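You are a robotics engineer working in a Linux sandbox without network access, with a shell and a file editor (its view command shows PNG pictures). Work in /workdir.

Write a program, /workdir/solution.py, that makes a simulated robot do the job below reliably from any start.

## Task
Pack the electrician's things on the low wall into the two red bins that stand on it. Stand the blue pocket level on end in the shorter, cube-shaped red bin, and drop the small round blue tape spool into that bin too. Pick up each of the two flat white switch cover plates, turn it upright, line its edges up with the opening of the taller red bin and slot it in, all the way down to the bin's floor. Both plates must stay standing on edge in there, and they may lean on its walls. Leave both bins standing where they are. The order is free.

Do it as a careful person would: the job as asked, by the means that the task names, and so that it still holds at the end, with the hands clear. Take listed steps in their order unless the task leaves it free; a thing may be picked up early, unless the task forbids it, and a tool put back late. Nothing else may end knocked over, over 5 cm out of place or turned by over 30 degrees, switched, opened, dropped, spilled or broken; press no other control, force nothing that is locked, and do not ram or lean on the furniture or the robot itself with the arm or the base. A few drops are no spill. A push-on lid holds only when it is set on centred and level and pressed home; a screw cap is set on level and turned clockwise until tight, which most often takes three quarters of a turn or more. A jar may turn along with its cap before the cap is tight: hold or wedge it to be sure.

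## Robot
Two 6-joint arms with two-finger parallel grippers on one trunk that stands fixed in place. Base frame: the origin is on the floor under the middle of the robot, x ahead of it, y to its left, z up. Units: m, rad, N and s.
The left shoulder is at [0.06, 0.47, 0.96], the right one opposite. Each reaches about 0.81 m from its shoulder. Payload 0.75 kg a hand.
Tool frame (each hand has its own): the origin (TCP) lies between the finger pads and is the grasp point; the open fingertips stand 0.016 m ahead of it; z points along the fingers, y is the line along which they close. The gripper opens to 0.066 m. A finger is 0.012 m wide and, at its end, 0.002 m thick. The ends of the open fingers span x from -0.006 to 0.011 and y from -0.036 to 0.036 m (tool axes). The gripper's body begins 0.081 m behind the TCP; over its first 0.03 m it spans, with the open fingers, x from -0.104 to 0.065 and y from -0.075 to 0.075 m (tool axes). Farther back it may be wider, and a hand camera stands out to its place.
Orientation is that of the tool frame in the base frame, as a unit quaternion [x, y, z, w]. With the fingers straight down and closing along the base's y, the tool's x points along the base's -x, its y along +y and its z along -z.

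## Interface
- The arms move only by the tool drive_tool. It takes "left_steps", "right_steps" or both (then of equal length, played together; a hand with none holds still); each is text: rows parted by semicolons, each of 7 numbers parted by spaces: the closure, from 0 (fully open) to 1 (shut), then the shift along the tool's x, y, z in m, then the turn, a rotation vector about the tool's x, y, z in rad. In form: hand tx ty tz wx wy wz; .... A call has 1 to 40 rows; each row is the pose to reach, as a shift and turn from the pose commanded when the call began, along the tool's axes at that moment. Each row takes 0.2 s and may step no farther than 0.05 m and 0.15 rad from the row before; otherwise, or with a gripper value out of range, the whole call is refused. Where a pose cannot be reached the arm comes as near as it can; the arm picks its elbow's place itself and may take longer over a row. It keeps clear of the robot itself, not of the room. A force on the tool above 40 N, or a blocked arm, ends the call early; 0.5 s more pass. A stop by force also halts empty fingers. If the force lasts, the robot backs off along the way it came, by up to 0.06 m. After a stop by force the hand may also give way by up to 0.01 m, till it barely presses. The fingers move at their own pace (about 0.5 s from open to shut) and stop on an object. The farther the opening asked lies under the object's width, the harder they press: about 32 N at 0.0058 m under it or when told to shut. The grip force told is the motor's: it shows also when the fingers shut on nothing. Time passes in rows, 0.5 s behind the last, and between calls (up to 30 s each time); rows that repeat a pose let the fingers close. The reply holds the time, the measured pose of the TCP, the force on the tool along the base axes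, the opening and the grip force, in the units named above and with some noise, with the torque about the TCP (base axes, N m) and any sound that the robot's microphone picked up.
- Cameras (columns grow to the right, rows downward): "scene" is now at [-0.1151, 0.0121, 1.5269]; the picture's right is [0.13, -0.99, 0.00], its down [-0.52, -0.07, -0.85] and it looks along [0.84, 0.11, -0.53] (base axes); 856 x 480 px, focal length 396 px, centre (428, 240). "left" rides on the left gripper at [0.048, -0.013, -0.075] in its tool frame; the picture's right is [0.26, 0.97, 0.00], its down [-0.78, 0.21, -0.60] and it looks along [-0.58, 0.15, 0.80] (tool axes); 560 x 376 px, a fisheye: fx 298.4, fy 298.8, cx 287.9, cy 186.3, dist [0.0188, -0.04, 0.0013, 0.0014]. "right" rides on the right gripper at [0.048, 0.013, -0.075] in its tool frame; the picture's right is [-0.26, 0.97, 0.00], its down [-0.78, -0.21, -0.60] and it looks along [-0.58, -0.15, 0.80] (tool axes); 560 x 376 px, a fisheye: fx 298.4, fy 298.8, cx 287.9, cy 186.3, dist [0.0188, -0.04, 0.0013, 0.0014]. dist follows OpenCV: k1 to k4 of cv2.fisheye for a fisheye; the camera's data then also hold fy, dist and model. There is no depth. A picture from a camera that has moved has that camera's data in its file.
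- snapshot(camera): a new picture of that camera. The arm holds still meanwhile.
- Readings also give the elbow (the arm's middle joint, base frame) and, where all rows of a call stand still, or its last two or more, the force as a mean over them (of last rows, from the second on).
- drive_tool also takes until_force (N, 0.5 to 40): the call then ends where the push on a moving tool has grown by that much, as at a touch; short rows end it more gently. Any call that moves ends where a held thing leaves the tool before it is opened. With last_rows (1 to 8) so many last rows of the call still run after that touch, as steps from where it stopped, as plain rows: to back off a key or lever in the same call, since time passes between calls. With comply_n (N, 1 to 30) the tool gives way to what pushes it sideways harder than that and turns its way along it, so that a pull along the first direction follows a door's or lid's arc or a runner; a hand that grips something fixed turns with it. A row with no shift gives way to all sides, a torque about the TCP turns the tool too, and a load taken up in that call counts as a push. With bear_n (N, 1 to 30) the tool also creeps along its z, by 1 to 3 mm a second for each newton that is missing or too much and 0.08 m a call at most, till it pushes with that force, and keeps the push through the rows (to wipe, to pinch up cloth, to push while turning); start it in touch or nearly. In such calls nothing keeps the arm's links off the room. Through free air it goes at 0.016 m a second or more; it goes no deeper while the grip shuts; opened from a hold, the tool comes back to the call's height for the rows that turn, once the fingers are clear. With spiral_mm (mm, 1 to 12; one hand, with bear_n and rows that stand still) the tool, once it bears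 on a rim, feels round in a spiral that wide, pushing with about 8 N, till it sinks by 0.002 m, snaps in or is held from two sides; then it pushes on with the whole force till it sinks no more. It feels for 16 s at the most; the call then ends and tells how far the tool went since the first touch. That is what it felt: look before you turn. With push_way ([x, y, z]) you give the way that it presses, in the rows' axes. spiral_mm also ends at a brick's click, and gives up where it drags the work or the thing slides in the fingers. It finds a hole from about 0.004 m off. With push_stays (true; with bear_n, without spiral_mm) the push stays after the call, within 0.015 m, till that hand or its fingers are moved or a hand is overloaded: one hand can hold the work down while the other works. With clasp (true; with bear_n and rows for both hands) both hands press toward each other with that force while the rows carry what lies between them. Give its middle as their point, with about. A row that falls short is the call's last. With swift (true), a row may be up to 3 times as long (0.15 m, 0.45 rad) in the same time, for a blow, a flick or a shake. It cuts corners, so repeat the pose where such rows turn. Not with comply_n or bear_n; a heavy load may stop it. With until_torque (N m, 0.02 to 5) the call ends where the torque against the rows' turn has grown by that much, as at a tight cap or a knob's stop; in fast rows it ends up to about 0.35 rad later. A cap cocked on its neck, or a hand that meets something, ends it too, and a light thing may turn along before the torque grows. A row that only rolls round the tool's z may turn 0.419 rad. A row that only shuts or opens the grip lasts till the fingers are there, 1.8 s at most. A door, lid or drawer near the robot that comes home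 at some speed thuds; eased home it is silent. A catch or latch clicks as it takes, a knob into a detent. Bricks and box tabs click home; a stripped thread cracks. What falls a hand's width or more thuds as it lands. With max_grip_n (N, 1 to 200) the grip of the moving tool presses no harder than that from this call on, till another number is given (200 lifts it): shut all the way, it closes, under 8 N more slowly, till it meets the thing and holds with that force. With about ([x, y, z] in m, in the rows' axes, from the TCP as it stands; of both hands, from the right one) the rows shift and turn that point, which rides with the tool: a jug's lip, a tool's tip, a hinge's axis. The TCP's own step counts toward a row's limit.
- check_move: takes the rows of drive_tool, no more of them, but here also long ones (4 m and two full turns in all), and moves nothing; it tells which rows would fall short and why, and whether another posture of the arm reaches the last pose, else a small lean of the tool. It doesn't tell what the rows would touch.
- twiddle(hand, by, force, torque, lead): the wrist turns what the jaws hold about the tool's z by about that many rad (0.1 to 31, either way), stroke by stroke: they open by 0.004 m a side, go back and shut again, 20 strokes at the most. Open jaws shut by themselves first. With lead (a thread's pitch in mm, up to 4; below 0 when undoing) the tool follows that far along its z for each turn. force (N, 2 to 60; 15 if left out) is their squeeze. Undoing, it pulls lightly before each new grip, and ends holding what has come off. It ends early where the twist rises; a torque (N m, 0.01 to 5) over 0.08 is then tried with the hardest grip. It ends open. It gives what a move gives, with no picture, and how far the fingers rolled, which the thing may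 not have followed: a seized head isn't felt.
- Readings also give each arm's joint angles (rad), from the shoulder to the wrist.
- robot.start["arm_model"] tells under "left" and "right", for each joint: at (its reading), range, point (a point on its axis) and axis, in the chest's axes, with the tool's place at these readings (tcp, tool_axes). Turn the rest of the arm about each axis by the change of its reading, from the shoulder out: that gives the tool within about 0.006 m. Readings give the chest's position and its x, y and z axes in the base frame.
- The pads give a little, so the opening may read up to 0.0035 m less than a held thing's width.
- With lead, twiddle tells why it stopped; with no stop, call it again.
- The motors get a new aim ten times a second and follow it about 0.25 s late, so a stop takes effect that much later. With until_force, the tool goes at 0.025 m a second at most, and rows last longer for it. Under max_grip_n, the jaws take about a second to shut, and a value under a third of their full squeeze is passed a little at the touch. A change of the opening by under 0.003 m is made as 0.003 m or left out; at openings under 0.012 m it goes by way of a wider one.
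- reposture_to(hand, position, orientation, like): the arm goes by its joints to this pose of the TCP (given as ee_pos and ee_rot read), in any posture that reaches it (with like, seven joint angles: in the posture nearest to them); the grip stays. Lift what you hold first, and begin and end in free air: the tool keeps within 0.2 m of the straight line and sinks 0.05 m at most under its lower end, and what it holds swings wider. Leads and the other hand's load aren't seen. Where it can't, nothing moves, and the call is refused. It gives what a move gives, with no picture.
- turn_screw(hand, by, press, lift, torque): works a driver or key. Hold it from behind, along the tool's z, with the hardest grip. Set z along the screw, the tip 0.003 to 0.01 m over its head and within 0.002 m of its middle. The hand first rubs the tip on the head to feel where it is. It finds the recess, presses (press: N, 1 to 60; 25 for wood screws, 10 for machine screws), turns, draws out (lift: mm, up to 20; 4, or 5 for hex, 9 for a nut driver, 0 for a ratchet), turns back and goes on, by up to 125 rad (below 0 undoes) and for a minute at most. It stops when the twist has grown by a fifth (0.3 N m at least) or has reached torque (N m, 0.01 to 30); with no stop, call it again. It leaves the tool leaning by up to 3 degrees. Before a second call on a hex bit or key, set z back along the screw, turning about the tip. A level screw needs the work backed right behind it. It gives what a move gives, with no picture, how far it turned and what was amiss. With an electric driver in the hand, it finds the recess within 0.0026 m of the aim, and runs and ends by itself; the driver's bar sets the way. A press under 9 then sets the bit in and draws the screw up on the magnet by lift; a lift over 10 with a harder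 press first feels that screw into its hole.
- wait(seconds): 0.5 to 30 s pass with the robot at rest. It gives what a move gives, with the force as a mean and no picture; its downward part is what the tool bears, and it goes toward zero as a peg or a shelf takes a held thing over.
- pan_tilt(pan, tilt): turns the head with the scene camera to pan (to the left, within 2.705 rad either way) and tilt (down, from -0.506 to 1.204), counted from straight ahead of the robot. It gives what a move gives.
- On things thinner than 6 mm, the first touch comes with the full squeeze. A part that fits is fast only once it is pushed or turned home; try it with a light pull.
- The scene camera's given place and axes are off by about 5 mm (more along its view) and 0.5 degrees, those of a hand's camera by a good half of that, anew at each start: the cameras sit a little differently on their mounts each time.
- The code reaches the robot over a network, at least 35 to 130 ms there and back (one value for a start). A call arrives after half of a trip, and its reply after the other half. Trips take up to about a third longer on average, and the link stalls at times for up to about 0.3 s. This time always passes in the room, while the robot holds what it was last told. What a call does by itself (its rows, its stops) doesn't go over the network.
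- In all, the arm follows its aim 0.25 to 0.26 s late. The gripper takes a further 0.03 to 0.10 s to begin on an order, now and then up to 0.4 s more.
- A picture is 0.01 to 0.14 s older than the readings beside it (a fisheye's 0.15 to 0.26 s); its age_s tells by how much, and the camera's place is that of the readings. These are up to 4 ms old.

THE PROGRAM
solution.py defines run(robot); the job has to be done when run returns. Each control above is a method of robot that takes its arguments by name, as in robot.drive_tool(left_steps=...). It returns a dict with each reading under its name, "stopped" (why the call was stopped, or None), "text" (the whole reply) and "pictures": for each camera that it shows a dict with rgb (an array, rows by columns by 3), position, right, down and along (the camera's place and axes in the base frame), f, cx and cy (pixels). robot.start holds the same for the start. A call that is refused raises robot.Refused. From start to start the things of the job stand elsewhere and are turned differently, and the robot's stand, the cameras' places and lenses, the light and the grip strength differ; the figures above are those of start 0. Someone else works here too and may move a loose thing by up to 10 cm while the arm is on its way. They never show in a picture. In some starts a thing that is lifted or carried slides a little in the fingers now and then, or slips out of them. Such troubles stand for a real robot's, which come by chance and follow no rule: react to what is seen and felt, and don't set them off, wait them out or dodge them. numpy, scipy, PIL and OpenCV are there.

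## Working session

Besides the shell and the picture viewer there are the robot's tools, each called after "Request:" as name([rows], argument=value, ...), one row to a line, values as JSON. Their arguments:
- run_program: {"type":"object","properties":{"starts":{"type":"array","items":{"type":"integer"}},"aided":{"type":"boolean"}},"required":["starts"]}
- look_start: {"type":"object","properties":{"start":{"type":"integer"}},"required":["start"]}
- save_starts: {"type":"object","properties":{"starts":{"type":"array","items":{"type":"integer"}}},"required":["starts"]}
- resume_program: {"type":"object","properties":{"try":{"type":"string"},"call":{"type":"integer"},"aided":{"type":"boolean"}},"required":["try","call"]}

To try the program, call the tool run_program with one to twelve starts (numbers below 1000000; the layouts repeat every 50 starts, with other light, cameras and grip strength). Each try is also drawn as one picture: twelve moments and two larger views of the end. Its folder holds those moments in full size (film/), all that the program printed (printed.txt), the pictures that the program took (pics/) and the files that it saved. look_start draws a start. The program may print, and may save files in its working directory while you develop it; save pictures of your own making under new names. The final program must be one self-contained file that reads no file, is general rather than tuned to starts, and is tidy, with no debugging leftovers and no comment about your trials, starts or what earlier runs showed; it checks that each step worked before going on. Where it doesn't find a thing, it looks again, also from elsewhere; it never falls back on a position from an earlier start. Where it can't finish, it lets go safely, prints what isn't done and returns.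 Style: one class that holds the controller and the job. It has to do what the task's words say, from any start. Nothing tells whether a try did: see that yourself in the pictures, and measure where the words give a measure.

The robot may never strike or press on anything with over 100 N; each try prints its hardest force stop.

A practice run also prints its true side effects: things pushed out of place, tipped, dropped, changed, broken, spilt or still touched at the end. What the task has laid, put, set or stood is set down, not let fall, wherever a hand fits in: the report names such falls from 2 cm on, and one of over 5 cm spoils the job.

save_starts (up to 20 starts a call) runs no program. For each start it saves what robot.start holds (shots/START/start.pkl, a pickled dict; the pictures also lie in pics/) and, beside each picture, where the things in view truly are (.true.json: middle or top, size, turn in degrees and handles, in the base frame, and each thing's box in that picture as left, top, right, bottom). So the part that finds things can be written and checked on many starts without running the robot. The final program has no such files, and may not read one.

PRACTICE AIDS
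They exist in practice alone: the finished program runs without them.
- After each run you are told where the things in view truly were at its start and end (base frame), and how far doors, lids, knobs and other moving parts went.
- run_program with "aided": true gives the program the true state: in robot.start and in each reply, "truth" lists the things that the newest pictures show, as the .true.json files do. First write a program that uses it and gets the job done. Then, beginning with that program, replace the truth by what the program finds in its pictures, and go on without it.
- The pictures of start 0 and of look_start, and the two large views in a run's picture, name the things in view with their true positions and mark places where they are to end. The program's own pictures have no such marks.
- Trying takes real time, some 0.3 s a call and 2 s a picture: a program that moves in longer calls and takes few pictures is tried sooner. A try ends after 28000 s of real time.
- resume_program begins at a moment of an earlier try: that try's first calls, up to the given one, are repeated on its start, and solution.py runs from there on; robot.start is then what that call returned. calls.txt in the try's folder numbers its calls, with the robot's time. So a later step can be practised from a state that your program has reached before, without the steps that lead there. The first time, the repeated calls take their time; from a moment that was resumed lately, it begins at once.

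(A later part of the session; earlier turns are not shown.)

```bash
cd /workdir/dev; sed -n 1,300p p4_exec.py
```

```text
    # ------------------------------------------------------------ keeping track of things

    def park(self, hand):
        if np.abs(self.parking(hand) - self.arms[hand].goal).max() > 0.2:
            self.travel(hand, self.parking(hand))

    def loose(self):
        return [thing for thing in self.things.values() if thing.model and not thing.holder and not thing.packed]

    def survey(self):
        """Finds the things that aren't where they were thought to be: with the head, then with the hands."""
        missing = self.loose()
        for thing in missing:
            if thing.pose is not None:
                thing.was_at = thing.pose
        for pan, tilt in HEAD_TURNS:
            self.order("pan_tilt", pan=pan, tilt=tilt)
            view = self.take("scene")
            if self.wall.pose is None:
                self.find_wall(view)
            report = self.fit(view).report
            missing = self.find(view, [thing for thing in missing if thing.pose is None or (
                report[thing.name].worst < 0.4 if report[thing.name].shown > 12 else thing.missed)])
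            if all(thing.searches > 1 for thing in missing):
                break
        if (pan, tilt) != HEAD_TURNS[0]:
            self.order("pan_tilt", pan=HEAD_TURNS[0][0], tilt=HEAD_TURNS[0][1])
        self.fence_off()
        for hand in HANDS:
            self.search(hand, [thing for thing in missing if thing.pose is None and thing.searches < 2])
        for thing in self.loose():
            thing.searches = 0 if thing.pose is not None else thing.searches + 1
            if thing.pose is not None and thing.was_at is not None:
                if thing.model.colour == "red":
                    self.carry_contents(thing)
                if thing.missed and apart(thing.pose, thing.was_at)[0] < 0.008:
                    thing.least -= 0.05
                    if thing.missed in HANDS and not self.held(thing.missed):
                        self.distrust(thing.missed)
            thing.missed = None
        self.fence_off()

    def search(self, hand, missing):
        """Looks along the wall for things with a hand's camera."""
        if not missing or self.held(hand):
            return
        for share in (0.9, 0.5, 0.1):
            spot = carried(self.wall.pose, np.array([WALL_WIDTH / 2, share * self.arms[hand].shoulder[1], 0]))
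            with suppress(Setback):
                self.travel(hand, self.viewpoint(hand, spot, 15, 0.33))
                missing = self.find(self.take(hand), missing)
            if not missing:
                break
        self.park(hand)

    def carry_contents(self, vessel):
        """What is packed goes along with a bin that has been found anew."""
        period = math.pi if vessel is self.tall else math.pi / 2
        turn = heading_of(vessel.pose[:3, 0]) - heading_of(vessel.was_at[:3, 0])
        vessel.pose = vessel.pose @ spin(Z, wrapped(turn, period) - turn)
        for thing in self.plates if vessel is self.tall else [self.level]:
            if thing.packed:
                self.stow(thing, thing.inside)

    def stow(self, thing, inside):
        """Notes where a thing stands in its bin."""
        thing.packed, thing.inside = True, inside
        self.put(thing, self.bin_for(thing).pose @ inside, [0] * 6)

    def bin_for(self, thing):
        return self.cube if thing.model.colour == "blue" else self.tall

    def play(self, thing):
        """How far a thing may have shifted and turned unnoticed: in the fingers, or on the wall."""
        if thing.holder:
            return [0.005, 0.0007, 0.005, 1 * DEG, 6 * DEG, 1 * DEG]
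        return [0.007, 0.007, 0, 0, 0, 5 * DEG]

    def reconsider(self, view, thing, seen):
        """Starts a thing afresh if it fits the picture well nearby; tells whether it does.

        A hand's camera sees the plate in its fingers edge-on, which isn't enough to place it anew.
        """
        if thing.holder == view.camera and thing.model is MODELS["plate"]:
            return False
        pose, covariance = thing.pose, self.covariance.copy()
        if thing.holder:
            guesses = [pose @ frame(X * shift) for shift in (-0.015, 0.015, -0.035, 0.035)]
            widest = 6 if thing is self.level else 2
            guesses += [spin(Y, k * 16 * DEG) @ pose for k in range(-widest, widest + 1) if k]
        else:
            guesses = [frame(0.015 * way) @ pose for way in (X, -X, Y, -Y)]
        best = self.choose(view, thing, [pose, *guesses], self.play(thing))
        better = best.match * best.shown > 1.15 * seen.match * seen.shown
        stayed = not thing.holder and apart(pose, best.pose)[0] < 0.008
        if best.worst > (0.65 if thing.holder else 0.55) and (better or stayed):
            return True
        thing.pose, self.covariance = pose, covariance
        return False

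    def confirm(self, camera, *things, trusting=False):
        return self.bear_out(self.take(camera), things, trusting)

    def bear_out(self, view, things, trusting=False):
        """Makes sure by a picture that the things are about where they are thought to be."""
        for thing in things:
            if thing.holder and not self.gripping(thing.holder):
                raise Setback(f"the {thing.name} has slipped out of the fingers")
            if thing.holder:
                self.blur(thing.slot, np.multiply(self.play(thing), 0.2))
        report = self.fit(view).report
        for thing in things:
            seen = report[thing.name]
            if seen.shown < 13 or thing.holder and (trusting or thing is self.spool):
                continue
            if seen.worst > (0.6 if thing.holder else thing.least) or self.reconsider(view, thing, seen):
                continue
            if not thing.holder:
                thing.missed = view.camera
                raise Setback(f"the {thing.name} isn't where it was")
            if view.camera == thing.holder and seen.worst < 0.4 and seen.match < 0.6:
                seen = self.fit(self.take("scene")).report[thing.name]
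                if seen.worst < 0.6 or seen.shown < 13:
                    raise Setback(f"the {thing.name} has turned in the fingers")
        return self.absorb(view)

    def gripping(self, hand):
        return self.reading[f"{hand}_finger_gap"] > 0.002

    def peer(self, hand, vessel):
        """Looks into a bin from above; gives the picture with a grid of rays through the opening."""
        self.set_gap(hand, FULL_GAP)
        self.travel(hand, self.viewpoint(hand, vessel.pose[:3, 3] + Z * 0.04, 0, 0.18))
        view = self.confirm(hand, vessel)
        camera, steps = self.poses_in(view, self.state)[0], np.linspace(-0.46, 0.46, 80)
        spots = carried(vessel.pose, np.array(list(itertools.product(steps, steps, [0.5]))) * vessel.model.size)
        pixels = project(view.lens, camera, spots).reshape(len(steps), len(steps), 2)
        return Record(view=view, eye=camera[:3, 3], rays=unit(spots - camera[:3, 3]),
                      free=sampled(view.free, pixels) > 0.99, rgb=sampled(cv2.blur(view.image, (2, 2)), pixels))

    def calibrate(self, hand, *things):
        """Looks at things from two sides, which tells how far the arm is off its readings."""
        arm = self.arms[hand]
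        if arm.calibrated:
            return
        middle = np.mean([thing.pose[:3, 3] for thing in things], axis=0)
        self.set_gap(hand, FULL_GAP)
        self.travel(hand, self.viewpoint(hand, middle, 30, 0.28, -10 * arm.side))
        self.look(hand)
        self.travel(hand, self.viewpoint(hand, middle, 5, 0.24, 15 * arm.side))
        view = self.take(hand)
        if any(thing is self.tall for thing in things):
            self.choose(view, self.tall, [self.tall.pose, self.tall.pose @ spin(Z, math.pi / 2)], self.play(self.tall))
        self.bear_out(view, things)
        arm.calibrated = True

    def take_turn(self, hand):
        """Gets the other arm out of the way."""
        self.park(other_hand(hand))

    # ------------------------------------------------------------ picking up and setting down

    def arrive(self, hand, make_plan, *things, second_look=False):
        """Goes to the start of a plan, and plans again till a look from there bears the plan out."""
        for _ in range(4):
            plan = make_plan()
            if not plan:
                raise Setback(f"the {hand} hand finds no way to reach the {things[0].name}")
            before = [thing.pose for thing in things]
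            if not self.held(hand) and self.arms[hand].gap != plan.gap:
                self.set_gap(hand, plan.gap)
            self.travel(hand, plan.q)
            self.confirm(hand, *things)
            if second_look:
                self.confirm("scene", things[-1])
            changes = np.array([apart(pose, thing.pose) for pose, thing in zip(before, things)])
            if np.all(changes < (0.005, 4 * DEG)):
                plan.relative = [inverse(before[0]) @ pose for pose in plan.poses]
                return plan
        raise Setback(f"the {things[0].name} doesn't stay put")

    def back_out(self, hand):
        """Leaves a tight place by the way noted for it; if that is out of reach, upward from the shoulder."""
        arm = self.arms[hand]
        path = subdivided([self.tool_at(hand, arm.goal), *arm.way_out], 0.016, 0.1)
        if arm.way_out and not self.trace(hand, path, arm.goal):
            arm.way_out = [self.tool_at(hand, arm.goal - [0, lift, 0, 0, 0, 0]) for lift in (0.04, 0.08, 0.12)]
        while arm.way_out:
            self.follow(hand, arm.way_out[:1], 0.06)
            del arm.way_out[0]

    def pick(self, hand, thing, make_plan):
        """Takes hold of a thing by a plan, looking on the way in, and lifts it."""
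        camera = "scene" if thing.model is MODELS["plate"] else hand
        plan = self.arrive(hand, make_plan, thing, second_look=camera != hand)
        *approach, grasp = plan.relative
        self.arms[hand].way_out, thing.touched = plan.poses[-2::-1], True
        for stops, speed in (([*approach, between(approach[-1], grasp, 0.55)], 0.08), ([grasp], 0.04)):
            before = thing.pose
            self.follow(hand, [thing.pose @ stop for stop in stops], speed)
            self.confirm(camera, thing)
            if apart(before, thing.pose)[0] > 0.005:
                raise Setback(f"the {thing.name} has shifted")
        self.settle(hand, 0.003)
        for force in thing.model.squeezes:
            with suppress(Setback):  # A slide from the spool's flange onto its core stops the call.
                self.set_gap(hand, 0, max_grip_n=force)
        if not thing.model.grips[0] < self.reading[f"{hand}_finger_gap"] < thing.model.grips[1]:
            self.set_gap(hand, plan.gap)
            raise Setback(f"the fingers didn't close on the {thing.name}")
        thing.lay_at = thing.pose @ plan.end
        self.put(thing, self.seated(thing, inverse(self.tool(hand)) @ thing.lay_at),
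                 [0.002, 0.0005, 0.002, 1 * DEG, 3 * DEG, 1 * DEG], hand)
        self.arms[hand].way_out = []
        self.follow(hand, [self.stand_off(hand, self.tool(hand), Z * 0.035)], 0.05)
        self.confirm(camera, thing)

    def seated(self, thing, pose):
        """A thing's pose in the hand once the fingers have squared it and centred it."""
        faces = pose[:3, 2 if thing.model is MODELS["plate"] else 1]
        if thing is self.spool:
            faces = unit(Y - pose[1, 2] * pose[:3, 2])
        squared = frame(turn=np.cross(faces * np.sign(faces[1]), Y)) @ pose
        return frame(-Y * squared[1, 3]) @ squared

    def lower(self, hand, target, path, looks=(), feel=0.0):
        """Takes the load along a path in a target's frame, looking before some of its stops.

        With feel it goes up to that much further, till the arm falls behind its aim because
        the load stands. An arm that stays behind well before the end has met something.
        """
        load, arm, end = self.held(hand), self.arms[hand], path[-1][2, 3]
        if feel:
            path = path[:-1] + [frame(Z * height) @ path[-1] for height in np.arange(0.012, -feel - 0.001, -0.004)]
        for k, stop in enumerate(path):
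            if k in looks:
                self.confirm(hand, target, load, trusting=load is not self.level)
            arm.way_out.insert(0, self.tool_at(hand, arm.goal))
            goal = target.pose @ stop @ inverse(load.pose)
            self.follow(hand, [goal], 0.05)
            if stop[2, 3] > end + 0.01:
                self.settle(hand, 0.0038)
            behind = self.tool(hand)[2, 3] - goal[2, 3]
            left = behind + stop[2, 3] - end
            if behind > 0.007:
                self.follow(hand, [frame(Z * (behind - 0.003)) @ goal], 0.05)
                if left > 0.025:
                    raise Setback(f"the {load.name} has met something on its way down")
            if behind > 0.0038 and left < 0.025:
                return

    def release(self, hand, gap):
        """Opens the fingers; the load is then a thing of the room again."""
        load = self.held(hand)
        pose = self.place(load)
        self.set_gap(hand, gap)
        self.put(load, pose, [0.003] * 3 + [2 * DEG] * 3)
        return load

    def put_in(self, hand, plan, looks, feel=0.0):
        """Lowers the load into a bin and lets go. One that slips out on the way down is looked for in the bin, too."""
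        try:
            self.lower(hand, self.bin_for(self.held(hand)), plan.path, looks, feel)
        except Setback:
            if self.gripping(hand):
                raise
        self.stow(self.release(hand, plan.gap), plan.path[-1])

    def lay_down(self, hand, *places, **options):
        """Lays the load on the wall, at the best of some places."""
        load = self.held(hand)
        plan = self.arrive(hand, lambda: self.plan_laying(hand, *places, **options), load)
        self.lower(hand, self.wall, plan.path)
        self.release(hand, plan.gap)
        spot = (*load.pose[:2, 3], WALL_TOP + load.model.size[2] / 2)
        self.put(load, frame(spot, Z * heading_of(load.pose[:3, 0])), self.play(load))
        self.arms[hand].way_out = plan.poses[-1:]
        self.back_out(hand)
        self.confirm(hand, load)

    def put_back(self, hand):
        """Lays a load that can't be packed now down about where it was picked up."""
        x, y = self.held(hand).lay_at[:2, 3]
        self.lay_down(hand, costs((0.022, 0.03, 0.042, 0.056, 0.07), 0.05, x - self.wall.pose[0, 3]),
                      costs(y + np.array([0, -0.015, 0.015, -0.04, 0.04, -0.08, 0.08]), 0.05, y))

    # ------------------------------------------------------------ the level and the spool

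    def pack_level(self):
        hand, level, cube = "left", self.level, self.cube
        self.take_turn(hand)
        if not level.packed:
            self.calibrate(hand, level, cube)
            if not level.holder:
                if level.touched:
                    self.find_side(hand)
                self.pick(hand, level, lambda: self.plan_level(hand))
                if hoist := self.plan_hoist(hand):
                    self.follow(hand, hoist.poses, 0.1)
```

```bash
cd /workdir/dev; sed -n 300,580p p4_exec.py; cat p5_run.py
```

```text
                    self.follow(hand, hoist.poses, 0.1)
            plan = self.arrive(hand, lambda: self.plan_standing(hand, level.pose), cube, level, second_look=True)
            self.put_in(hand, plan, (2, 3), feel=0.016)
            self.arms[hand].way_out = [self.stand_off(hand, self.tool(hand), -0.06 * self.tool(hand)[:3, 2])]
            self.back_out(hand)
        self.find_standing(self.peer(hand, cube).view)

    def find_side(self, hand):
        """Finds out which of its sides the level lies on, once it has been handled."""
        level, found = self.level, []
        x, y, heading = *level.pose[:2, 3], heading_of(level.pose[:3, 0])
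        self.travel(hand, self.viewpoint(hand, level.pose[:3, 3], 5, 0.2))
        view = self.take(hand)
        for level.model in MODELS["level"], MODELS["level on its side"]:
            lying = frame((x, y, WALL_TOP + level.model.size[2] / 2), Z * heading)
            found.append((self.trial(view, level, lying, self.play(level)), level.model))
        best, level.model = max(found, key=lambda pair: pair[0].score)
        self.put(level, best.pose, self.play(level))
        self.absorb(view)

    def find_standing(self, view):
        """Makes sure that the level is in the cube bin, and finds out how it stands there."""
        level, cube, spread = self.level, self.cube, [0.003, 0.003, 0.001] + [3 * DEG] * 3
        stood, length = cube.pose @ level.inside, level.model.size[0]
        if self.choose(view, level, [stood], spread).match < 0.5:
            foot = np.array([*carried(stood, X * length / 2)[:2], WALL_TOP + BIN_FLOOR])
            guesses = [stood]
            for heading, roll in itertools.product(np.arange(0, 360, 20) * DEG, (0, math.pi / 2)):
                way, spot = cube.pose[:3, :2].T @ spin(Z, heading)[:3, 0], carried(inverse(cube.pose), foot)[:2]
                reach = np.min((cube.model.size[:2] / 2 - 0.016 - spot * np.sign(way)) / (np.abs(way) + 1e-6))
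                guesses.append(frame(foot, Z * heading) @ spin(Y, math.atan2(reach, cube.model.size[2]))
                               @ frame(Z * length / 2) @ hanging(roll))
            if self.choose(view, level, guesses, spread).match < 0.4:
                level.packed, level.done, level.pose = False, False, None
                raise Setback("the level isn't seen in the cube bin")
        level.inside = inverse(cube.pose) @ level.pose

    def relay_spool(self):
        """The right hand moves the spool to where the left one reaches it."""
        hand, spool = "right", self.spool
        self.take_turn(hand)
        self.calibrate(hand, *[thing for thing in (self.tall, spool) if thing.pose is not None and not thing.holder])
        if not spool.holder:
            self.pick(hand, spool, lambda: self.plan_spool(hand, spool.pose))
        self.lay_down(hand, costs((0.04, 0.055), 0.05, 0.055), costs(np.arange(-0.04, 0.13, 0.02), 0.01, 0.06),
                      for_other=True)

    def pack_spool(self):
        hand, spool, cube = "left", self.spool, self.cube
        if spool.holder == "right" or not (spool.holder or spool.packed or self.plan_spool(hand, spool.pose)):
            self.relay_spool()
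        self.take_turn(hand)
        if not spool.packed:
            self.calibrate(hand, cube)
            if not spool.holder:
                self.pick(hand, spool, lambda: self.plan_spool(hand, spool.pose))
                if carry := self.plan_carry(hand):
                    self.travel(hand, carry.q)
            self.put_in(hand, self.arrive(hand, lambda: self.plan_drop(hand), cube, spool), (2,))
            spool.pose = None
            self.back_out(hand)
        inside = self.peer(hand, cube)
        if self.level.packed:
            self.find_standing(inside.view)
            beside = np.isinf(first_hit(placed(self.level.model.body, self.level.pose), inside.eye, inside.rays, 0.004))
            inside.free &= beside.reshape(inside.free.shape)
        if np.mean(inside.free & (tinge("blue", cv2.blur(inside.rgb, (3, 3))) > 0)) < 0.012:
            spool.packed = False
            raise Setback("the spool isn't seen in the cube bin")

    # ------------------------------------------------------------ the plates

    def stroke(self, hand, plate, hold, press):
        """Slides a plate under two fingertips, one stroke of the way to where it can be pinched.

        The fingertips aim lower than the plate's face by press. Gives the angle by which the plate fell short.
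        """
        plan = self.arrive(hand, lambda: self.plan_sliding(hand, plate, hold), plate)
        self.arms[hand].way_out = plan.poses[:1]
        self.follow(hand, [frame(Z * 0.008) @ plate.pose @ plan.hold])
        self.confirm(hand, plate)
        self.follow(hand, [frame(-Z * press) @ plate.pose @ plan.hold], 0.025)
        self.confirm(hand, plate)
        start, grip = plate.pose, inverse(plate.pose) @ self.tool(hand)
        grip = frame((*grip[:2, 3], plan.hold[2, 3] - press)) @ frame(turn=turn_of(grip))
        self.arms[hand].way_out = [self.stand_off(hand, plan.finish @ grip, Z * (0.04 + press))]
        self.follow(hand, [between(start, plan.finish, share) @ grip for share in np.linspace(0, 1, 6)[1:]], 0.05)
        self.back_out(hand)
        view = self.take(hand)
        guesses = [frame(plan.finish[:3, 3], turn_of(between(start, plan.finish, share)))
                   for share in (1, 0.8, 0.55, 0.3)]
        if self.choose(view, plate, guesses + [start], self.play(plate)).worst < 0.5:
            plate.missed = hand
            raise Setback(f"the {plate.name} didn't slide as planned")
        self.absorb(view)
        return apart(plate.pose, plan.finish)[1]

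    def fetch_plate(self, hand, plate):
        """Slides a plate's end out over the wall's edge and pinches it there."""
        slotting = self.plan_slotting(hand, plate, self.plate_holds())
        if not slotting:
            raise Setback(f"no way found to slot the {plate.name} in")
        press = 0.006
        for _ in range(10):
            if self.plan_pickup(hand, plate, plate.pose, slotting.hold):
                return self.pick(hand, plate, lambda: self.plan_pickup(hand, plate, plate.pose, slotting.hold, 0.002))
            if self.stroke(hand, plate, slotting.hold, press) > 12 * DEG:
                press = min(0.01, press + 0.002)
        raise Setback(f"the {plate.name} doesn't get to the wall's edge")

    def turn_upright(self, hand, plate):
        """Turns a plate upright well beside its bin. If it has shifted in the fingers, the head finds out how."""
        slotting = self.plan_slotting(hand, plate, [(0, inverse(plate.pose))])
        if not slotting:
            self.put_back(hand)
            raise Setback(f"the {plate.name} can't be slotted in as it is held")
        self.travel(hand, self.beside_bin(hand, slotting, costs(range(-60, 106, 15), 0.00002, 15)))
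        view = self.take(hand)
        self.blur(plate.slot, np.multiply(self.play(plate), 0.2))
        if not self.gripping(hand) or self.fit(view).report[plate.name].worst > 0.6:
            self.bear_out(view, [plate])
            return
        guesses = [spin(Y, angle * DEG) @ frame(Z * out) @ plate.pose
                   for angle in range(-96, 97, 16) for out in (0, 0.01)]
        for heading in (55, 80, 30):
            headings = costs((heading - 12, heading, heading + 12), 0.0003, heading)
            self.travel(hand, self.beside_bin(hand, slotting, headings))
            view, before = self.take("scene"), plate.pose
            seen = self.choose(view, plate, guesses, self.play(plate))
            if seen.worst < 0.7 or seen.shown < 14:
                plate.pose = before
                continue
            self.absorb(view)
            if seen.shown > 18:
                return

    def pack_plate(self, plate):
        hand, tall = "right", self.tall
        self.take_turn(hand)
        if not plate.packed:
            self.calibrate(hand, tall, plate)
            if not plate.holder:
                self.fetch_plate(hand, plate)
            self.turn_upright(hand, plate)
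            plan = self.arrive(hand, lambda: self.plan_slotting(hand, plate, [(0, inverse(plate.pose))]), tall, plate,
                               second_look=True)
            self.put_in(hand, plan, (2, 4))
            plate.stand = plan.stand
            above = self.stand_off(hand, self.tool(hand), Z * 0.055)
            self.arms[hand].way_out = [above, self.stand_off(hand, above, Z * 0.01 - 0.04 * self.toward(hand, above))]
            self.back_out(hand)
        self.find_slotted(self.peer(hand, tall), plate)

    def find_slotted(self, inside, plate):
        """Makes sure that a plate is in the tall bin, and finds out how it has come to rest.

        Its likely poses are drawn and compared with what the picture shows beyond the plate before it.
        """
        tall, half, (turn, aside) = self.tall, plate.model.size / 2, plate.stand
        earlier = [other.inside for other in self.plates if other.packed and other is not plate]
        walls = first_hit(placed(tall.model.body, tall.pose), inside.eye, inside.rays)
        top = abs(spin(Z, turn)[:2, 1] @ tall.model.size[:2]) / 2 - BIN_WALL - 1.3 * half[2]

        def detail(picture):
            picture = picture.reshape(inside.free.shape)
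            return ((cv2.GaussianBlur(picture, None, 0.8) - cv2.GaussianBlur(picture, None, 4)) * inside.free).ravel()

        def drawn(poses):
            """How plates would look: fading downward, with a dark slot, and with a light or a dark top edge."""
            pictures, nearest = np.zeros((2, len(walls))), walls
            for pose in poses:
                hit = first_hit(placed(plate.model.body, tall.pose @ pose), inside.eye, inside.rays)
                spots = carried(inverse(tall.pose @ pose), inside.eye + np.minimum(hit, 1)[:, None] * inside.rays)
                slot = np.all(np.abs(spots[:, :2]) < (0.008, 0.004), axis=1)
                shades = 1 - np.outer((0, 0.7), spots[:, 0] < 0.0001 - half[0])
                pictures = np.where(hit < nearest, (0.62 - 7 * spots[:, 0] - 1.3 * slot) * shades, pictures)
                nearest = np.minimum(nearest, hit)
            return np.array([detail(picture) for picture in pictures])

        def resting(foot, side, skew, layer):
            tilt = abs(side) * math.asin((side * (top - 2.1 * half[2] * layer) - foot) / (2 * half[0]))
            return self.slotted(turn + skew * DEG, foot, lean=tilt)

        known = drawn(earlier)
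        explain = np.linalg.pinv(known)

        def novel(details):
            return unit(details - details @ explain @ known)

        seen = novel(detail(np.sqrt(inside.rgb[..., 1])))
        ways = costs((-3, 0, 3), 0.002), costs(range(len(earlier) + 1), 0)
        outcomes = choices(costs(aside + np.linspace(-0.015, 0.015, 13), 3, aside), costs((-1, 0, 1), 0.04), *ways)
        for side in (-1, 1):
            outcomes += choices({side * (0.004 - top): 0.03, side * (0.009 - top): 0.03}, {side: 0}, *ways)
        poses = [(cost, resting(*choice)) for cost, choice in outcomes]
        score, best = max(((np.max(novel(drawn([*earlier, pose])) @ seen) - cost, pose) for cost, pose in poses
                           if all(apart(pose, other)[0] > 0.004 for other in earlier)), key=lambda pair: pair[0])
        rgb = cv2.blur(inside.rgb, (3, 3))
        if score < 0.11 or np.mean(inside.free & (rgb[..., 1] > 0.55 * (rgb[..., 0] + 5))) < 0.02:
            plate.packed, plate.pose = False, None
            raise Setback(f"the {plate.name} isn't seen in the tall bin")
        self.stow(plate, best)

    # ------------------------------------------------------------ the job

    def prepare(self):
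        for hand in HANDS:
            self.swing(hand, self.parking(hand))
            self.sight_fingers(hand)
        self.survey()

    def recover(self):
        """Gets the hands out of tight places and finds out where the things are."""
        self.order("wait", seconds=1.0)
        for hand in HANDS:
            load = self.held(hand)
            if load and not self.gripping(hand):
                load.pose = load.holder = None
            if self.held(hand) and not self.arms[hand].way_out and self.place(load)[2, 3] < WALL_TOP + 0.22:
                self.arms[hand].way_out = [self.stand_off(hand, self.tool(hand), Z * 0.02)]
            self.back_out(hand)
            if not self.held(hand):
                if self.arms[hand].gap == 0:
                    self.set_gap(hand, FULL_GAP)
                self.park(hand)
        self.survey()
        if any(self.held(hand) and self.bin_for(self.held(hand)).pose is None for hand in HANDS):
            self.clear_hands()
            self.survey()

    def persist(self, step, tries):
        """Tries a step till it works, looking at everything afresh after each setback."""
        for _ in range(tries):
            try:
                if self.upset and self.wall.pose is not None:
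                    self.recover()
                self.upset = False
                step()
                return
            except (Setback, self.robot.Refused) as setback:
                print(f"Setback: {setback}")
                self.upset = True

    def pack(self, thing):
        for needed in (self.bin_for(thing), thing):
            if needed.pose is None and not needed.packed:
                raise Setback(f"the {needed.name} isn't found")
        if thing is self.level:
            self.pack_level()
        elif thing is self.spool:
            self.pack_spool()
        else:
            self.pack_plate(thing)
        thing.done = True

    def empty_hands(self):
        for hand in HANDS:
            if self.held(hand):
                self.put_back(hand)

    def clear_hands(self):
        self.empty_hands()
        for hand in HANDS:
            self.park(hand)

    def work(self):
        """The level goes in before the spool, which would lie in its way; of the plates, the one nearer to the bin."""
        self.persist(self.prepare, 3)
        for last_round in (False, True):
            plates = sorted(self.plates, key=lambda plate: math.inf if plate.pose is None else -plate.pose[1, 3])
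            for thing in (self.level, self.spool, *plates):
                if not thing.done and (thing is not self.spool or self.level.done or last_round):
                    self.persist(partial(self.pack, thing), 5)
                    self.persist(self.empty_hands, 3)
        self.persist(self.clear_hands, 3)
        for thing in (self.level, self.spool, *self.plates):
            if not (thing.done and thing.packed):
                print(f"Not done: the {thing.name} isn't packed.")
            elif thing is not self.spool and slant_of(thing.pose) > 30 * DEG:
                print(f"The {thing.name} is in its bin, but has come to lean by over 30 degrees.")


def run(robot):
    Packer(robot).work()
```

```bash
cd /workdir/dev; cat p1_base.py
```

```text
"""Packs the level, the tape spool and both cover plates into the two red bins.

One Kalman filter holds the places of the things together with the errors of the cameras'
mounts and of the arms' joints. It is fed by fitting the things' outlines to the pictures.
Every grasp and path is chosen by a search over a model of the hands and the things.
"""
import itertools
import math
from contextlib import suppress
from functools import lru_cache, partial
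from types import SimpleNamespace as Record

import cv2
import numpy as np
from scipy.ndimage import gaussian_filter1d
from scipy.spatial import ConvexHull
from scipy.spatial.transform import Rotation

HANDS = ("left", "right")
DEG = math.pi / 180
X, Y, Z = np.eye(3)
WALL_TOP, WALL_WIDTH = 0.872, 0.116
BIN_FLOOR, BIN_WALL = 0.004, 0.003
FULL_GAP, PLATE_GAP = 0.066, 0.013
FINGERTIP = np.array([0.003, 0.0, 0.016])
CAMERA = np.array([0.048, 0.0, -0.075])
HEAD_TURNS = ((0, 0.75), (0.35, 0.85), (-0.35, 0.85), (0, 0.6))
JOINT_ERRORS = np.array([1, 1, 1.3, 3, 2.5, 3]) * DEG
WOOD = np.array([100.0, 82.0, 63.0])


# ---------------------------------------------------------------- rigid motions

def frame(position=(0, 0, 0), turn=(0, 0, 0)):
    """A pose from a position and a rotation vector."""
    pose = np.eye(4)
    pose[:3, :3] = cv2.Rodrigues(np.array(turn, float))[0]
    pose[:3, 3] = position
    return pose


def spin(axis, angle):
    return frame(turn=axis * angle)


def turn_of(pose):
    return Rotation.from_matrix(pose[:3, :3]).as_rotvec()


def inverse(pose):
    result = np.eye(4)
    result[:3, :3] = pose[:3, :3].T
    result[:3, 3] = -pose[:3, 3] @ pose[:3, :3]
    return result


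def carried(pose, points):
    return points @ pose[:3, :3].T + pose[:3, 3]


def between(a, b, share):
    step = inverse(a) @ b
    return a @ frame(step[:3, 3] * share, turn_of(step) * share)


def apart(a, b):
    """Distance and angle between two poses."""
    cosine = (np.sum(a[:3, :3] * b[:3, :3]) - 1) / 2
    return np.linalg.norm(a[:3, 3] - b[:3, 3]), math.acos(max(-1.0, min(1.0, cosine)))


def subdivided(poses, step, turn):
    """The poses with others put between them, at most step and turn apart."""
    path = [poses[0]]
    for a, b in zip(poses, poses[1:]):
        distance, angle = apart(a, b)
        count = max(1, math.ceil(max(distance / step, angle / turn)))
        path += [between(a, b, k / count) for k in range(1, count)] + [b]
    return path


def pointing(heading, tilt, roll=0.0):
    """Fingers tilted from straight down toward a heading; with no roll the camera is below."""
    return spin(Z, heading) @ spin(Y, math.pi - tilt) @ spin(Z, roll)


def hanging(heading):
    """A thing's long axis straight down, with its width toward a heading."""
    return spin(Z, heading - math.pi / 2) @ spin(Y, math.pi / 2)


def heading_of(vector):
    return math.atan2(vector[1], vector[0])


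def slant_of(pose):
    """How far a thing's long axis is from upright."""
    return math.acos(min(1.0, abs(pose[2, 0])))


def other_hand(hand):
    return HANDS[hand == "left"]


def wrapped(angle, period=2 * math.pi):
    return (angle + period / 2) % period - period / 2


def unit(vectors):
    return vectors / (np.linalg.norm(vectors, axis=-1, keepdims=True) + 1e-12)


# ---------------------------------------------------------------- solids

def box(low, high):
    return np.array(list(itertools.product(*zip(low, high))), float)


def ring(length, width, radius, z, steps=4):
    """Points round a rectangle with rounded corners."""
    points = []
    for k, (sx, sy) in enumerate(((1, 1), (-1, 1), (-1, -1), (1, -1))):
        for angle in np.linspace(k, k + 1, steps) * math.pi / 2:
            points.append([sx * (length / 2 - radius) + radius * math.cos(angle),
                           sy * (width / 2 - radius) + radius * math.sin(angle), z])
    return np.array(points)


def solid(corners, spacing=0.007):
    """A convex solid, as its faces' planes and points along its edges."""
    hull = ConvexHull(corners)
    planes = np.unique(hull.equations.round(6), axis=0)
    touches = np.abs(corners @ planes[:, :3].T + planes[:, 3]) < 1e-5
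    points = [corners[hull.vertices]]
    for i, j in itertools.combinations(hull.vertices, 2):
        if np.sum(touches[i] & touches[j]) >= 2:
            count = int(np.linalg.norm(corners[i] - corners[j]) / spacing) + 2
            points.append(np.linspace(corners[i], corners[j], count)[1:-1])
    return Record(points=np.vstack(points), planes=planes, counts=[len(planes)])


def joined(solids):
    return Record(points=np.vstack([s.points for s in solids]),
                  planes=np.vstack([s.planes for s in solids]),
                  counts=[n for s in solids for n in s.counts])


def placed(body, pose):
    normals = body.planes[:, :3] @ pose[:3, :3].T
    planes = np.column_stack([normals, body.planes[:, 3] - normals @ pose[:3, 3]])
    return Record(points=carried(pose, body.points), planes=planes, counts=body.counts)


def firsts(body):
    return np.cumsum([0] + body.counts[:-1])


def clearance(a, b, limit=0.06):
    """About the distance between two bodies, up to limit; below zero where they overlap."""
    least = limit
    for one, other in ((a, b), (b, a)):
        low, high = other.points.min(0) - limit, other.points.max(0) + limit
        near = one.points[np.all((one.points > low) & (one.points < high), axis=1)]
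        if len(near):
            heights = other.planes[:, :3] @ near.T + other.planes[:, 3:]
            least = min(least, min(part.max(0).min() for part in np.split(heights, firsts(other)[1:])))
    return least


def room(body, poses, obstacles, needed=-1.0, limit=0.02):
    """The least clearance of a body over some poses; it stops looking once under needed."""
    least = limit
    for pose in poses:
        least = min(least, clearance(placed(body, pose), obstacles, limit))
        if least <= needed:
            break
    return least


def first_hit(body, origin, rays, swell=0.0):
    """How far each ray runs till it meets the body, grown by swell."""
    height = (body.planes[:, :3] @ origin + body.planes[:, 3] - swell)[:, None]
    slope = body.planes[:, :3] @ rays.T + 1e-12
    run = -height / slope
    enters = np.maximum.reduceat(np.where(slope < 0, run, -np.inf), firsts(body))
    leaves = np.minimum.reduceat(np.where(slope > 0, run, np.inf), firsts(body))
    return np.where((enters < leaves) & (enters > 0), enters, np.inf).min(0)


def bin_model(length, width, height):
    low, high = -height / 2, height / 2
    skins = [np.vstack([ring(length - 0.017, width - 0.017, 0.006, low),
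                        ring(length - 0.010, width - 0.010, 0.009, low + 0.0035),
                        ring(length, width, 0.009, high - 0.004)]),
             np.vstack([ring(length + 0.006, width + 0.006, 0.012, z) for z in (high - 0.004, high - 0.001)])]
    half = np.array([length, width]) / 2
    parts = [box([*(0.006 - half), low], [*(half - 0.006), low + BIN_FLOOR])]
    for axis, side in itertools.product((0, 1), (-1, 1)):
        corners = []
        for z, outer, inner in ((low, -0.005, -0.005 - BIN_WALL), (high, 0.003, -BIN_WALL)):
            for out, along in itertools.product((outer, inner), (-1, 1)):
                corner = [0, 0, z]
                corner[axis] = side * (half[axis] + out)
                corner[1 - axis] = along * (half[1 - axis] + outer - 0.003)
                corners.append(corner)
        parts.append(np.array(corners))
    return Record(size=np.array([length, width, height]), colour="red", skins=skins,
                  hulls=[solid(skin) for skin in skins], body=joined([solid(part) for part in parts]))


def block_model(length, width, height, radius, colour, grips, squeezes=(200,), steps=2):
    """A thing to pack, with the range that the opening reads on it and the grip's forces in turn."""
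    skin = np.vstack([ring(length, width, radius, z, steps) for z in (-height / 2, height / 2)])
    return Record(size=np.array([length, width, height]), colour=colour, grips=grips, squeezes=squeezes,
                  skins=[skin], body=solid(skin))


MODELS = {"tall bin": bin_model(0.098, 0.088, 0.135),
          "cube bin": bin_model(0.100, 0.100, 0.095),
          "level": block_model(0.1695, 0.0315, 0.0215, 0.001, "blue", (0.026, 0.036)),
          "level on its side": block_model(0.1695, 0.0215, 0.0315, 0.001, "blue", (0.016, 0.025)),
          "spool": block_model(0.052, 0.052, 0.013, 0.0259, "blue", (0.036, 0.056), (5, 20), 6),
          "plate": block_model(0.114, 0.070, 0.0055, 0.0005, "pale", (0.002, 0.008))}

# Slices of a finger: z, x from and to, y from and to (counted from half the opening).
FINGER = ((0.016, -0.003, 0.009, 0.000, 0.002), (-0.030, -0.020, 0.020, 0.003, 0.023),
          (-0.050, -0.027, 0.026, 0.004, 0.026), (-0.075, -0.027, 0.026, 0.005, 0.026))
# The corners between which the hand's camera sees a finger's outline.
FINGER_OUTLINE = np.array([[0.0129, 0.0126, -0.008], [0.0079, 0.0025, 0.016], [0.0079, 0.0001, 0.016],
                           [-0.0017, 0.0, 0.016], [-0.0102, 0.0023, -0.008]])


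@lru_cache(maxsize=None)
def fingers_model(millimetres):
    return joined([solid(np.array([[x, side * (millimetres / 2000 + y), z]
                                   for z, x0, x1, y0, y1 in FINGER for x in (x0, x1) for y in (y0, y1)]))
                   for side in (-1, 1)])


@lru_cache(maxsize=None)
def palm_model(hand):
    """The gripper behind its fingers: rail, motor, wrist, the block on its back, the camera."""
    y = -0.013 if hand == "left" else 0.013
    block = np.array([[x, side, z] for side in (-0.026, 0.026)
                      for x, z in ((-0.100, -0.093), (-0.114, -0.122), (-0.075, -0.139), (-0.060, -0.110))])
    return joined([solid(part) for part in (
        box((-0.020, -0.076, -0.100), (0.017, 0.076, -0.074)),
        box((-0.041, -0.020, -0.140), (0.030, 0.020, -0.086)),
        box((-0.045, -0.045, -0.225), (0.045, 0.045, -0.135)), block,
        box((0.015, y - 0.013, -0.095), (0.065, y + 0.013, -0.072)))])


@lru_cache(maxsize=None)
def hand_model(hand, millimetres):
    return joined([fingers_model(millimetres), palm_model(hand)])


WALL = solid(box((0, -1, -WALL_TOP), (WALL_WIDTH, 1, 0)), 0.012)
LINK = solid(box((-0.04, -0.04, -0.03), (0.04, 0.04, 0.32)), 0.03)


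# ---------------------------------------------------------------- pictures

def project(lens, camera, points):
    """Pixels of points in the base frame."""
    local = carried(inverse(camera), points)
    if lens.dist is None:
        return local[:, :2] / np.maximum(local[:, 2:], 1e-3) * lens.focal + lens.centre
    radius = np.hypot(local[:, 0], local[:, 1]) + 1e-12
    angle = np.arctan2(radius, local[:, 2])
    bent = angle * np.polyval([*lens.dist[::-1], 1], np.minimum(angle, 1.4) ** 2)
    return local[:, :2] * (bent / radius)[:, None] * lens.focal + lens.centre


def rays_of(lens, camera, pixels):
    """Directions of pixels in the base frame."""
    flat = (pixels - lens.centre) / lens.focal
    if lens.dist is None:
        return unit(np.column_stack([flat, np.ones(len(flat))])) @ camera[:3, :3].T
    angle = bent = np.hypot(flat[:, 0], flat[:, 1]) + 1e-12
    for _ in range(8):
        angle = bent / np.polyval([*lens.dist[::-1], 1], angle ** 2)
    return np.column_stack([flat * (np.sin(angle) / bent)[:, None], np.cos(angle)]) @ camera[:3, :3].T


def sampled(image, pixels):
    return cv2.remap(image, pixels.astype(np.float32), None, cv2.INTER_LINEAR)


def ramp(value, low, high):
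    return np.clip((value - low) / (high - low), 0, 1)


def tinge(colour, rgb):
    """How much of red or blue is left in pixels, also under a sheen."""
    return rgb @ np.array([1, -2, 1] if colour == "red" else [-1, 0, 1], np.float32) / (rgb.sum(-1) + 20)


def likeness(colour, rgb):
    """How much pixels look like a colour, from 0 to 1."""
    total = rgb.sum(-1) + 20
    if colour == "red":
        return ramp(np.minimum(tinge(colour, rgb), (rgb[..., 0] - rgb[..., 1]) / total), 0.08, 0.18)
    if colour == "blue":
        return ramp((rgb[..., 2] - rgb[..., 0]) / total, 0.07, 0.18)
    return ramp(np.abs(rgb[..., 0] - rgb[..., 2]) / total, 0.115, 0.07) * ramp(total, 170, 320)


def silhouette(eye, corners, focal):
    """Points along the outline of a convex solid, and the outline's direction at each."""
    sights = corners - eye
    along = unit(sights.mean(0))
    across = unit(np.cross(along, [0.3, 0.9, 0.1]))
    flat = sights @ np.array([across, np.cross(along, across)]).T / np.maximum(sights @ along, 1e-3)[:, None]
    rim = corners[cv2.convexHull(flat.astype(np.float32), returnPoints=False)[:, 0]]
    edges = np.roll(rim, -1, 0) - rim
    middles = rim + edges / 2 - eye
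    lengths = focal * np.linalg.norm(np.cross(edges, middles), axis=1) / np.sum(middles ** 2, 1) + 1e-6
    ends = np.cumsum(lengths)
    count = int(np.clip(ends[-1] / 3, 24, 160))
    runs = (np.arange(count) + 0.5) * ends[-1] / count
    k = np.searchsorted(ends, runs)
    return rim[k] + edges[k] * (1 - (ends[k] - runs) / lengths[k])[:, None], unit(edges[k])


def skins_in(view, model):
    """The solids that make up a thing's outline; from the head, only the spool's upper flange shows blue."""
    if model is MODELS["spool"] and view.camera == "scene":
        return [np.maximum(model.skins[0], [-1, -1, model.size[2] / 2 - 0.002])]
    return model.skins


def find_edges(view, pixels, normals, colour, reach):
    """Where, along each outward normal, a patch of that colour ends, how plainly, and if there is light to tell."""
    offsets = np.arange(-reach - 4, reach + 4.01, 0.5)
    line = pixels[:, None] + normals[:, None] * offsets[:, None]
    tangents = (normals[:, ::-1] * [1, -1])[:, None]
    rgb = gaussian_filter1d(sum(sampled(view.image, line + k * tangents) for k in (-1, 0, 1)) / 3, 1.2, axis=1)
    free = sampled(view.free, line) > 0.99
    inside, outside, offsets = rgb[:, 4:-12], rgb[:, 12:-4], offsets[8:-8]
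    step = np.linalg.norm(inside - outside, axis=-1) + 1e-6
    brighter = (outside - inside).sum(-1) / ((outside + inside).sum(-1) + 20)
    if colour == "wall":
        score = ramp(brighter, 0.05, 0.3) * ramp(outside.sum(-1), 280, 420)
    elif colour == "dark":
        score = ramp(brighter, 0.03, 0.45)
    elif colour == "pale":
        score = likeness(colour, inside) * ramp(step / (np.linalg.norm(inside, axis=-1) + 10), 0.04, 0.3)
        score *= np.where(brighter > 0, 0.6, 1)
    else:
        within, without = tinge(colour, inside), tinge(colour, outside)
        faint = ramp(within - without, 0.02, 0.08) * ramp(within, 0.0, 0.04) * ramp(without, 0.14, 0.07)
        score = np.maximum(likeness(colour, inside) - likeness(colour, outside), 0.5 * faint * ramp(step, 6, 16))
    score = score * free[:, 2:-14] * free[:, 14:-2]
    fall, way = -np.gradient(rgb, axis=1), (inside - outside) / step[..., None]
    sharpness = np.clip((fall[:, 8:-8] * way).sum(-1) / step, 0, 0.3)
    best = np.argmax(score * (1 + 2 * sharpness) * np.exp(-0.5 * (offsets / reach) ** 2), axis=1)
    rows, around = np.arange(len(best)), np.arange(-4, 5)
    peak = (fall[rows[:, None], best[:, None] + 8 + around] * way[rows, best][:, None]).sum(-1)
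    peak = np.maximum(peak - 0.4 * peak.max(1, keepdims=True), 0) + 1e-9
    lit = inside[:, len(offsets) // 2].sum(-1) > (150 if colour == "pale" else 60)
    lit |= outside[:, len(offsets) // 2].sum(-1) > 150
    return offsets[best] + peak @ around / 2 / peak.sum(1), score[rows, best], lit


def verdict(agreement, telling, leverage):
    """How well an outline's telling points agree with a picture: all of them, and those that fix the worse axis."""
    match = agreement[telling].mean() if telling.any() else 0.0
    weights = ramp(np.abs(leverage[telling]), 0.15, 0.5)
    return Record(match=match, shown=int(telling.sum()),
                  worst=((agreement[telling] @ weights + 4 * match) / (weights.sum(0) + 4)).min())


def blot_match(likely, outline, reach):
    """Slides an outline over a map; gives the scores of the shifts, and the shifts."""
    corner = np.floor(outline.min(0)).astype(int) - 5
    size = np.ceil(outline.max(0)).astype(int) + 6 - corner
    inside = np.zeros(size[::-1], np.uint8)
    cv2.fillConvexPoly(inside, cv2.convexHull(np.round((outline - corner) * 16).astype(np.int32)), 1, shift=4)
    border = cv2.dilate(inside, np.ones((5, 5), np.uint8)) - inside
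    kernel = (inside / inside.sum() - 0.7 * border / border.sum()).astype(np.float32)
    columns, rows = (np.arange(c - reach, c + s + reach) for c, s in zip(corner, size))
    patch = sampled(likely, np.dstack(np.meshgrid(columns, rows)))
    shifts = np.dstack(np.meshgrid(*[np.arange(-reach, reach + 1)] * 2)).reshape(-1, 2)
    return cv2.matchTemplate(patch, kernel, cv2.TM_CCORR).ravel(), shifts


def best_of(candidates, rate, enough, least):
    """The candidate whose clearance, counted up to enough, most outweighs its cost.

    Candidates are pairs of a cost (in metres of clearance) and a choice. rate gets a choice and
    the clearance that it needs to win; it gives a record with a clearance, or None.
    """
    best = None
    for cost, choice in sorted(candidates, key=lambda pair: pair[0]):
        needed = max(least, best.score + cost) if best else least
        if needed >= enough:
            break
        rated = rate(choice, needed)
        if rated and rated.clearance > needed:
            rated.score = min(rated.clearance, enough) - cost - getattr(rated, "cost", 0)
            if not best or rated.score > best.score:
                best = rated
    return best


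def choices(*options):
    """Every combination of options, each a mapping from a value to its cost, as candidates."""
    return [(sum(option[value] for option, value in zip(options, choice)), choice)
            for choice in itertools.product(*options)]


def costs(values, rate, best=0):
    return {value: rate * abs(value - best) for value in values}


class Setback(Exception):
    """A step didn't work; the scene has to be looked at afresh."""
```

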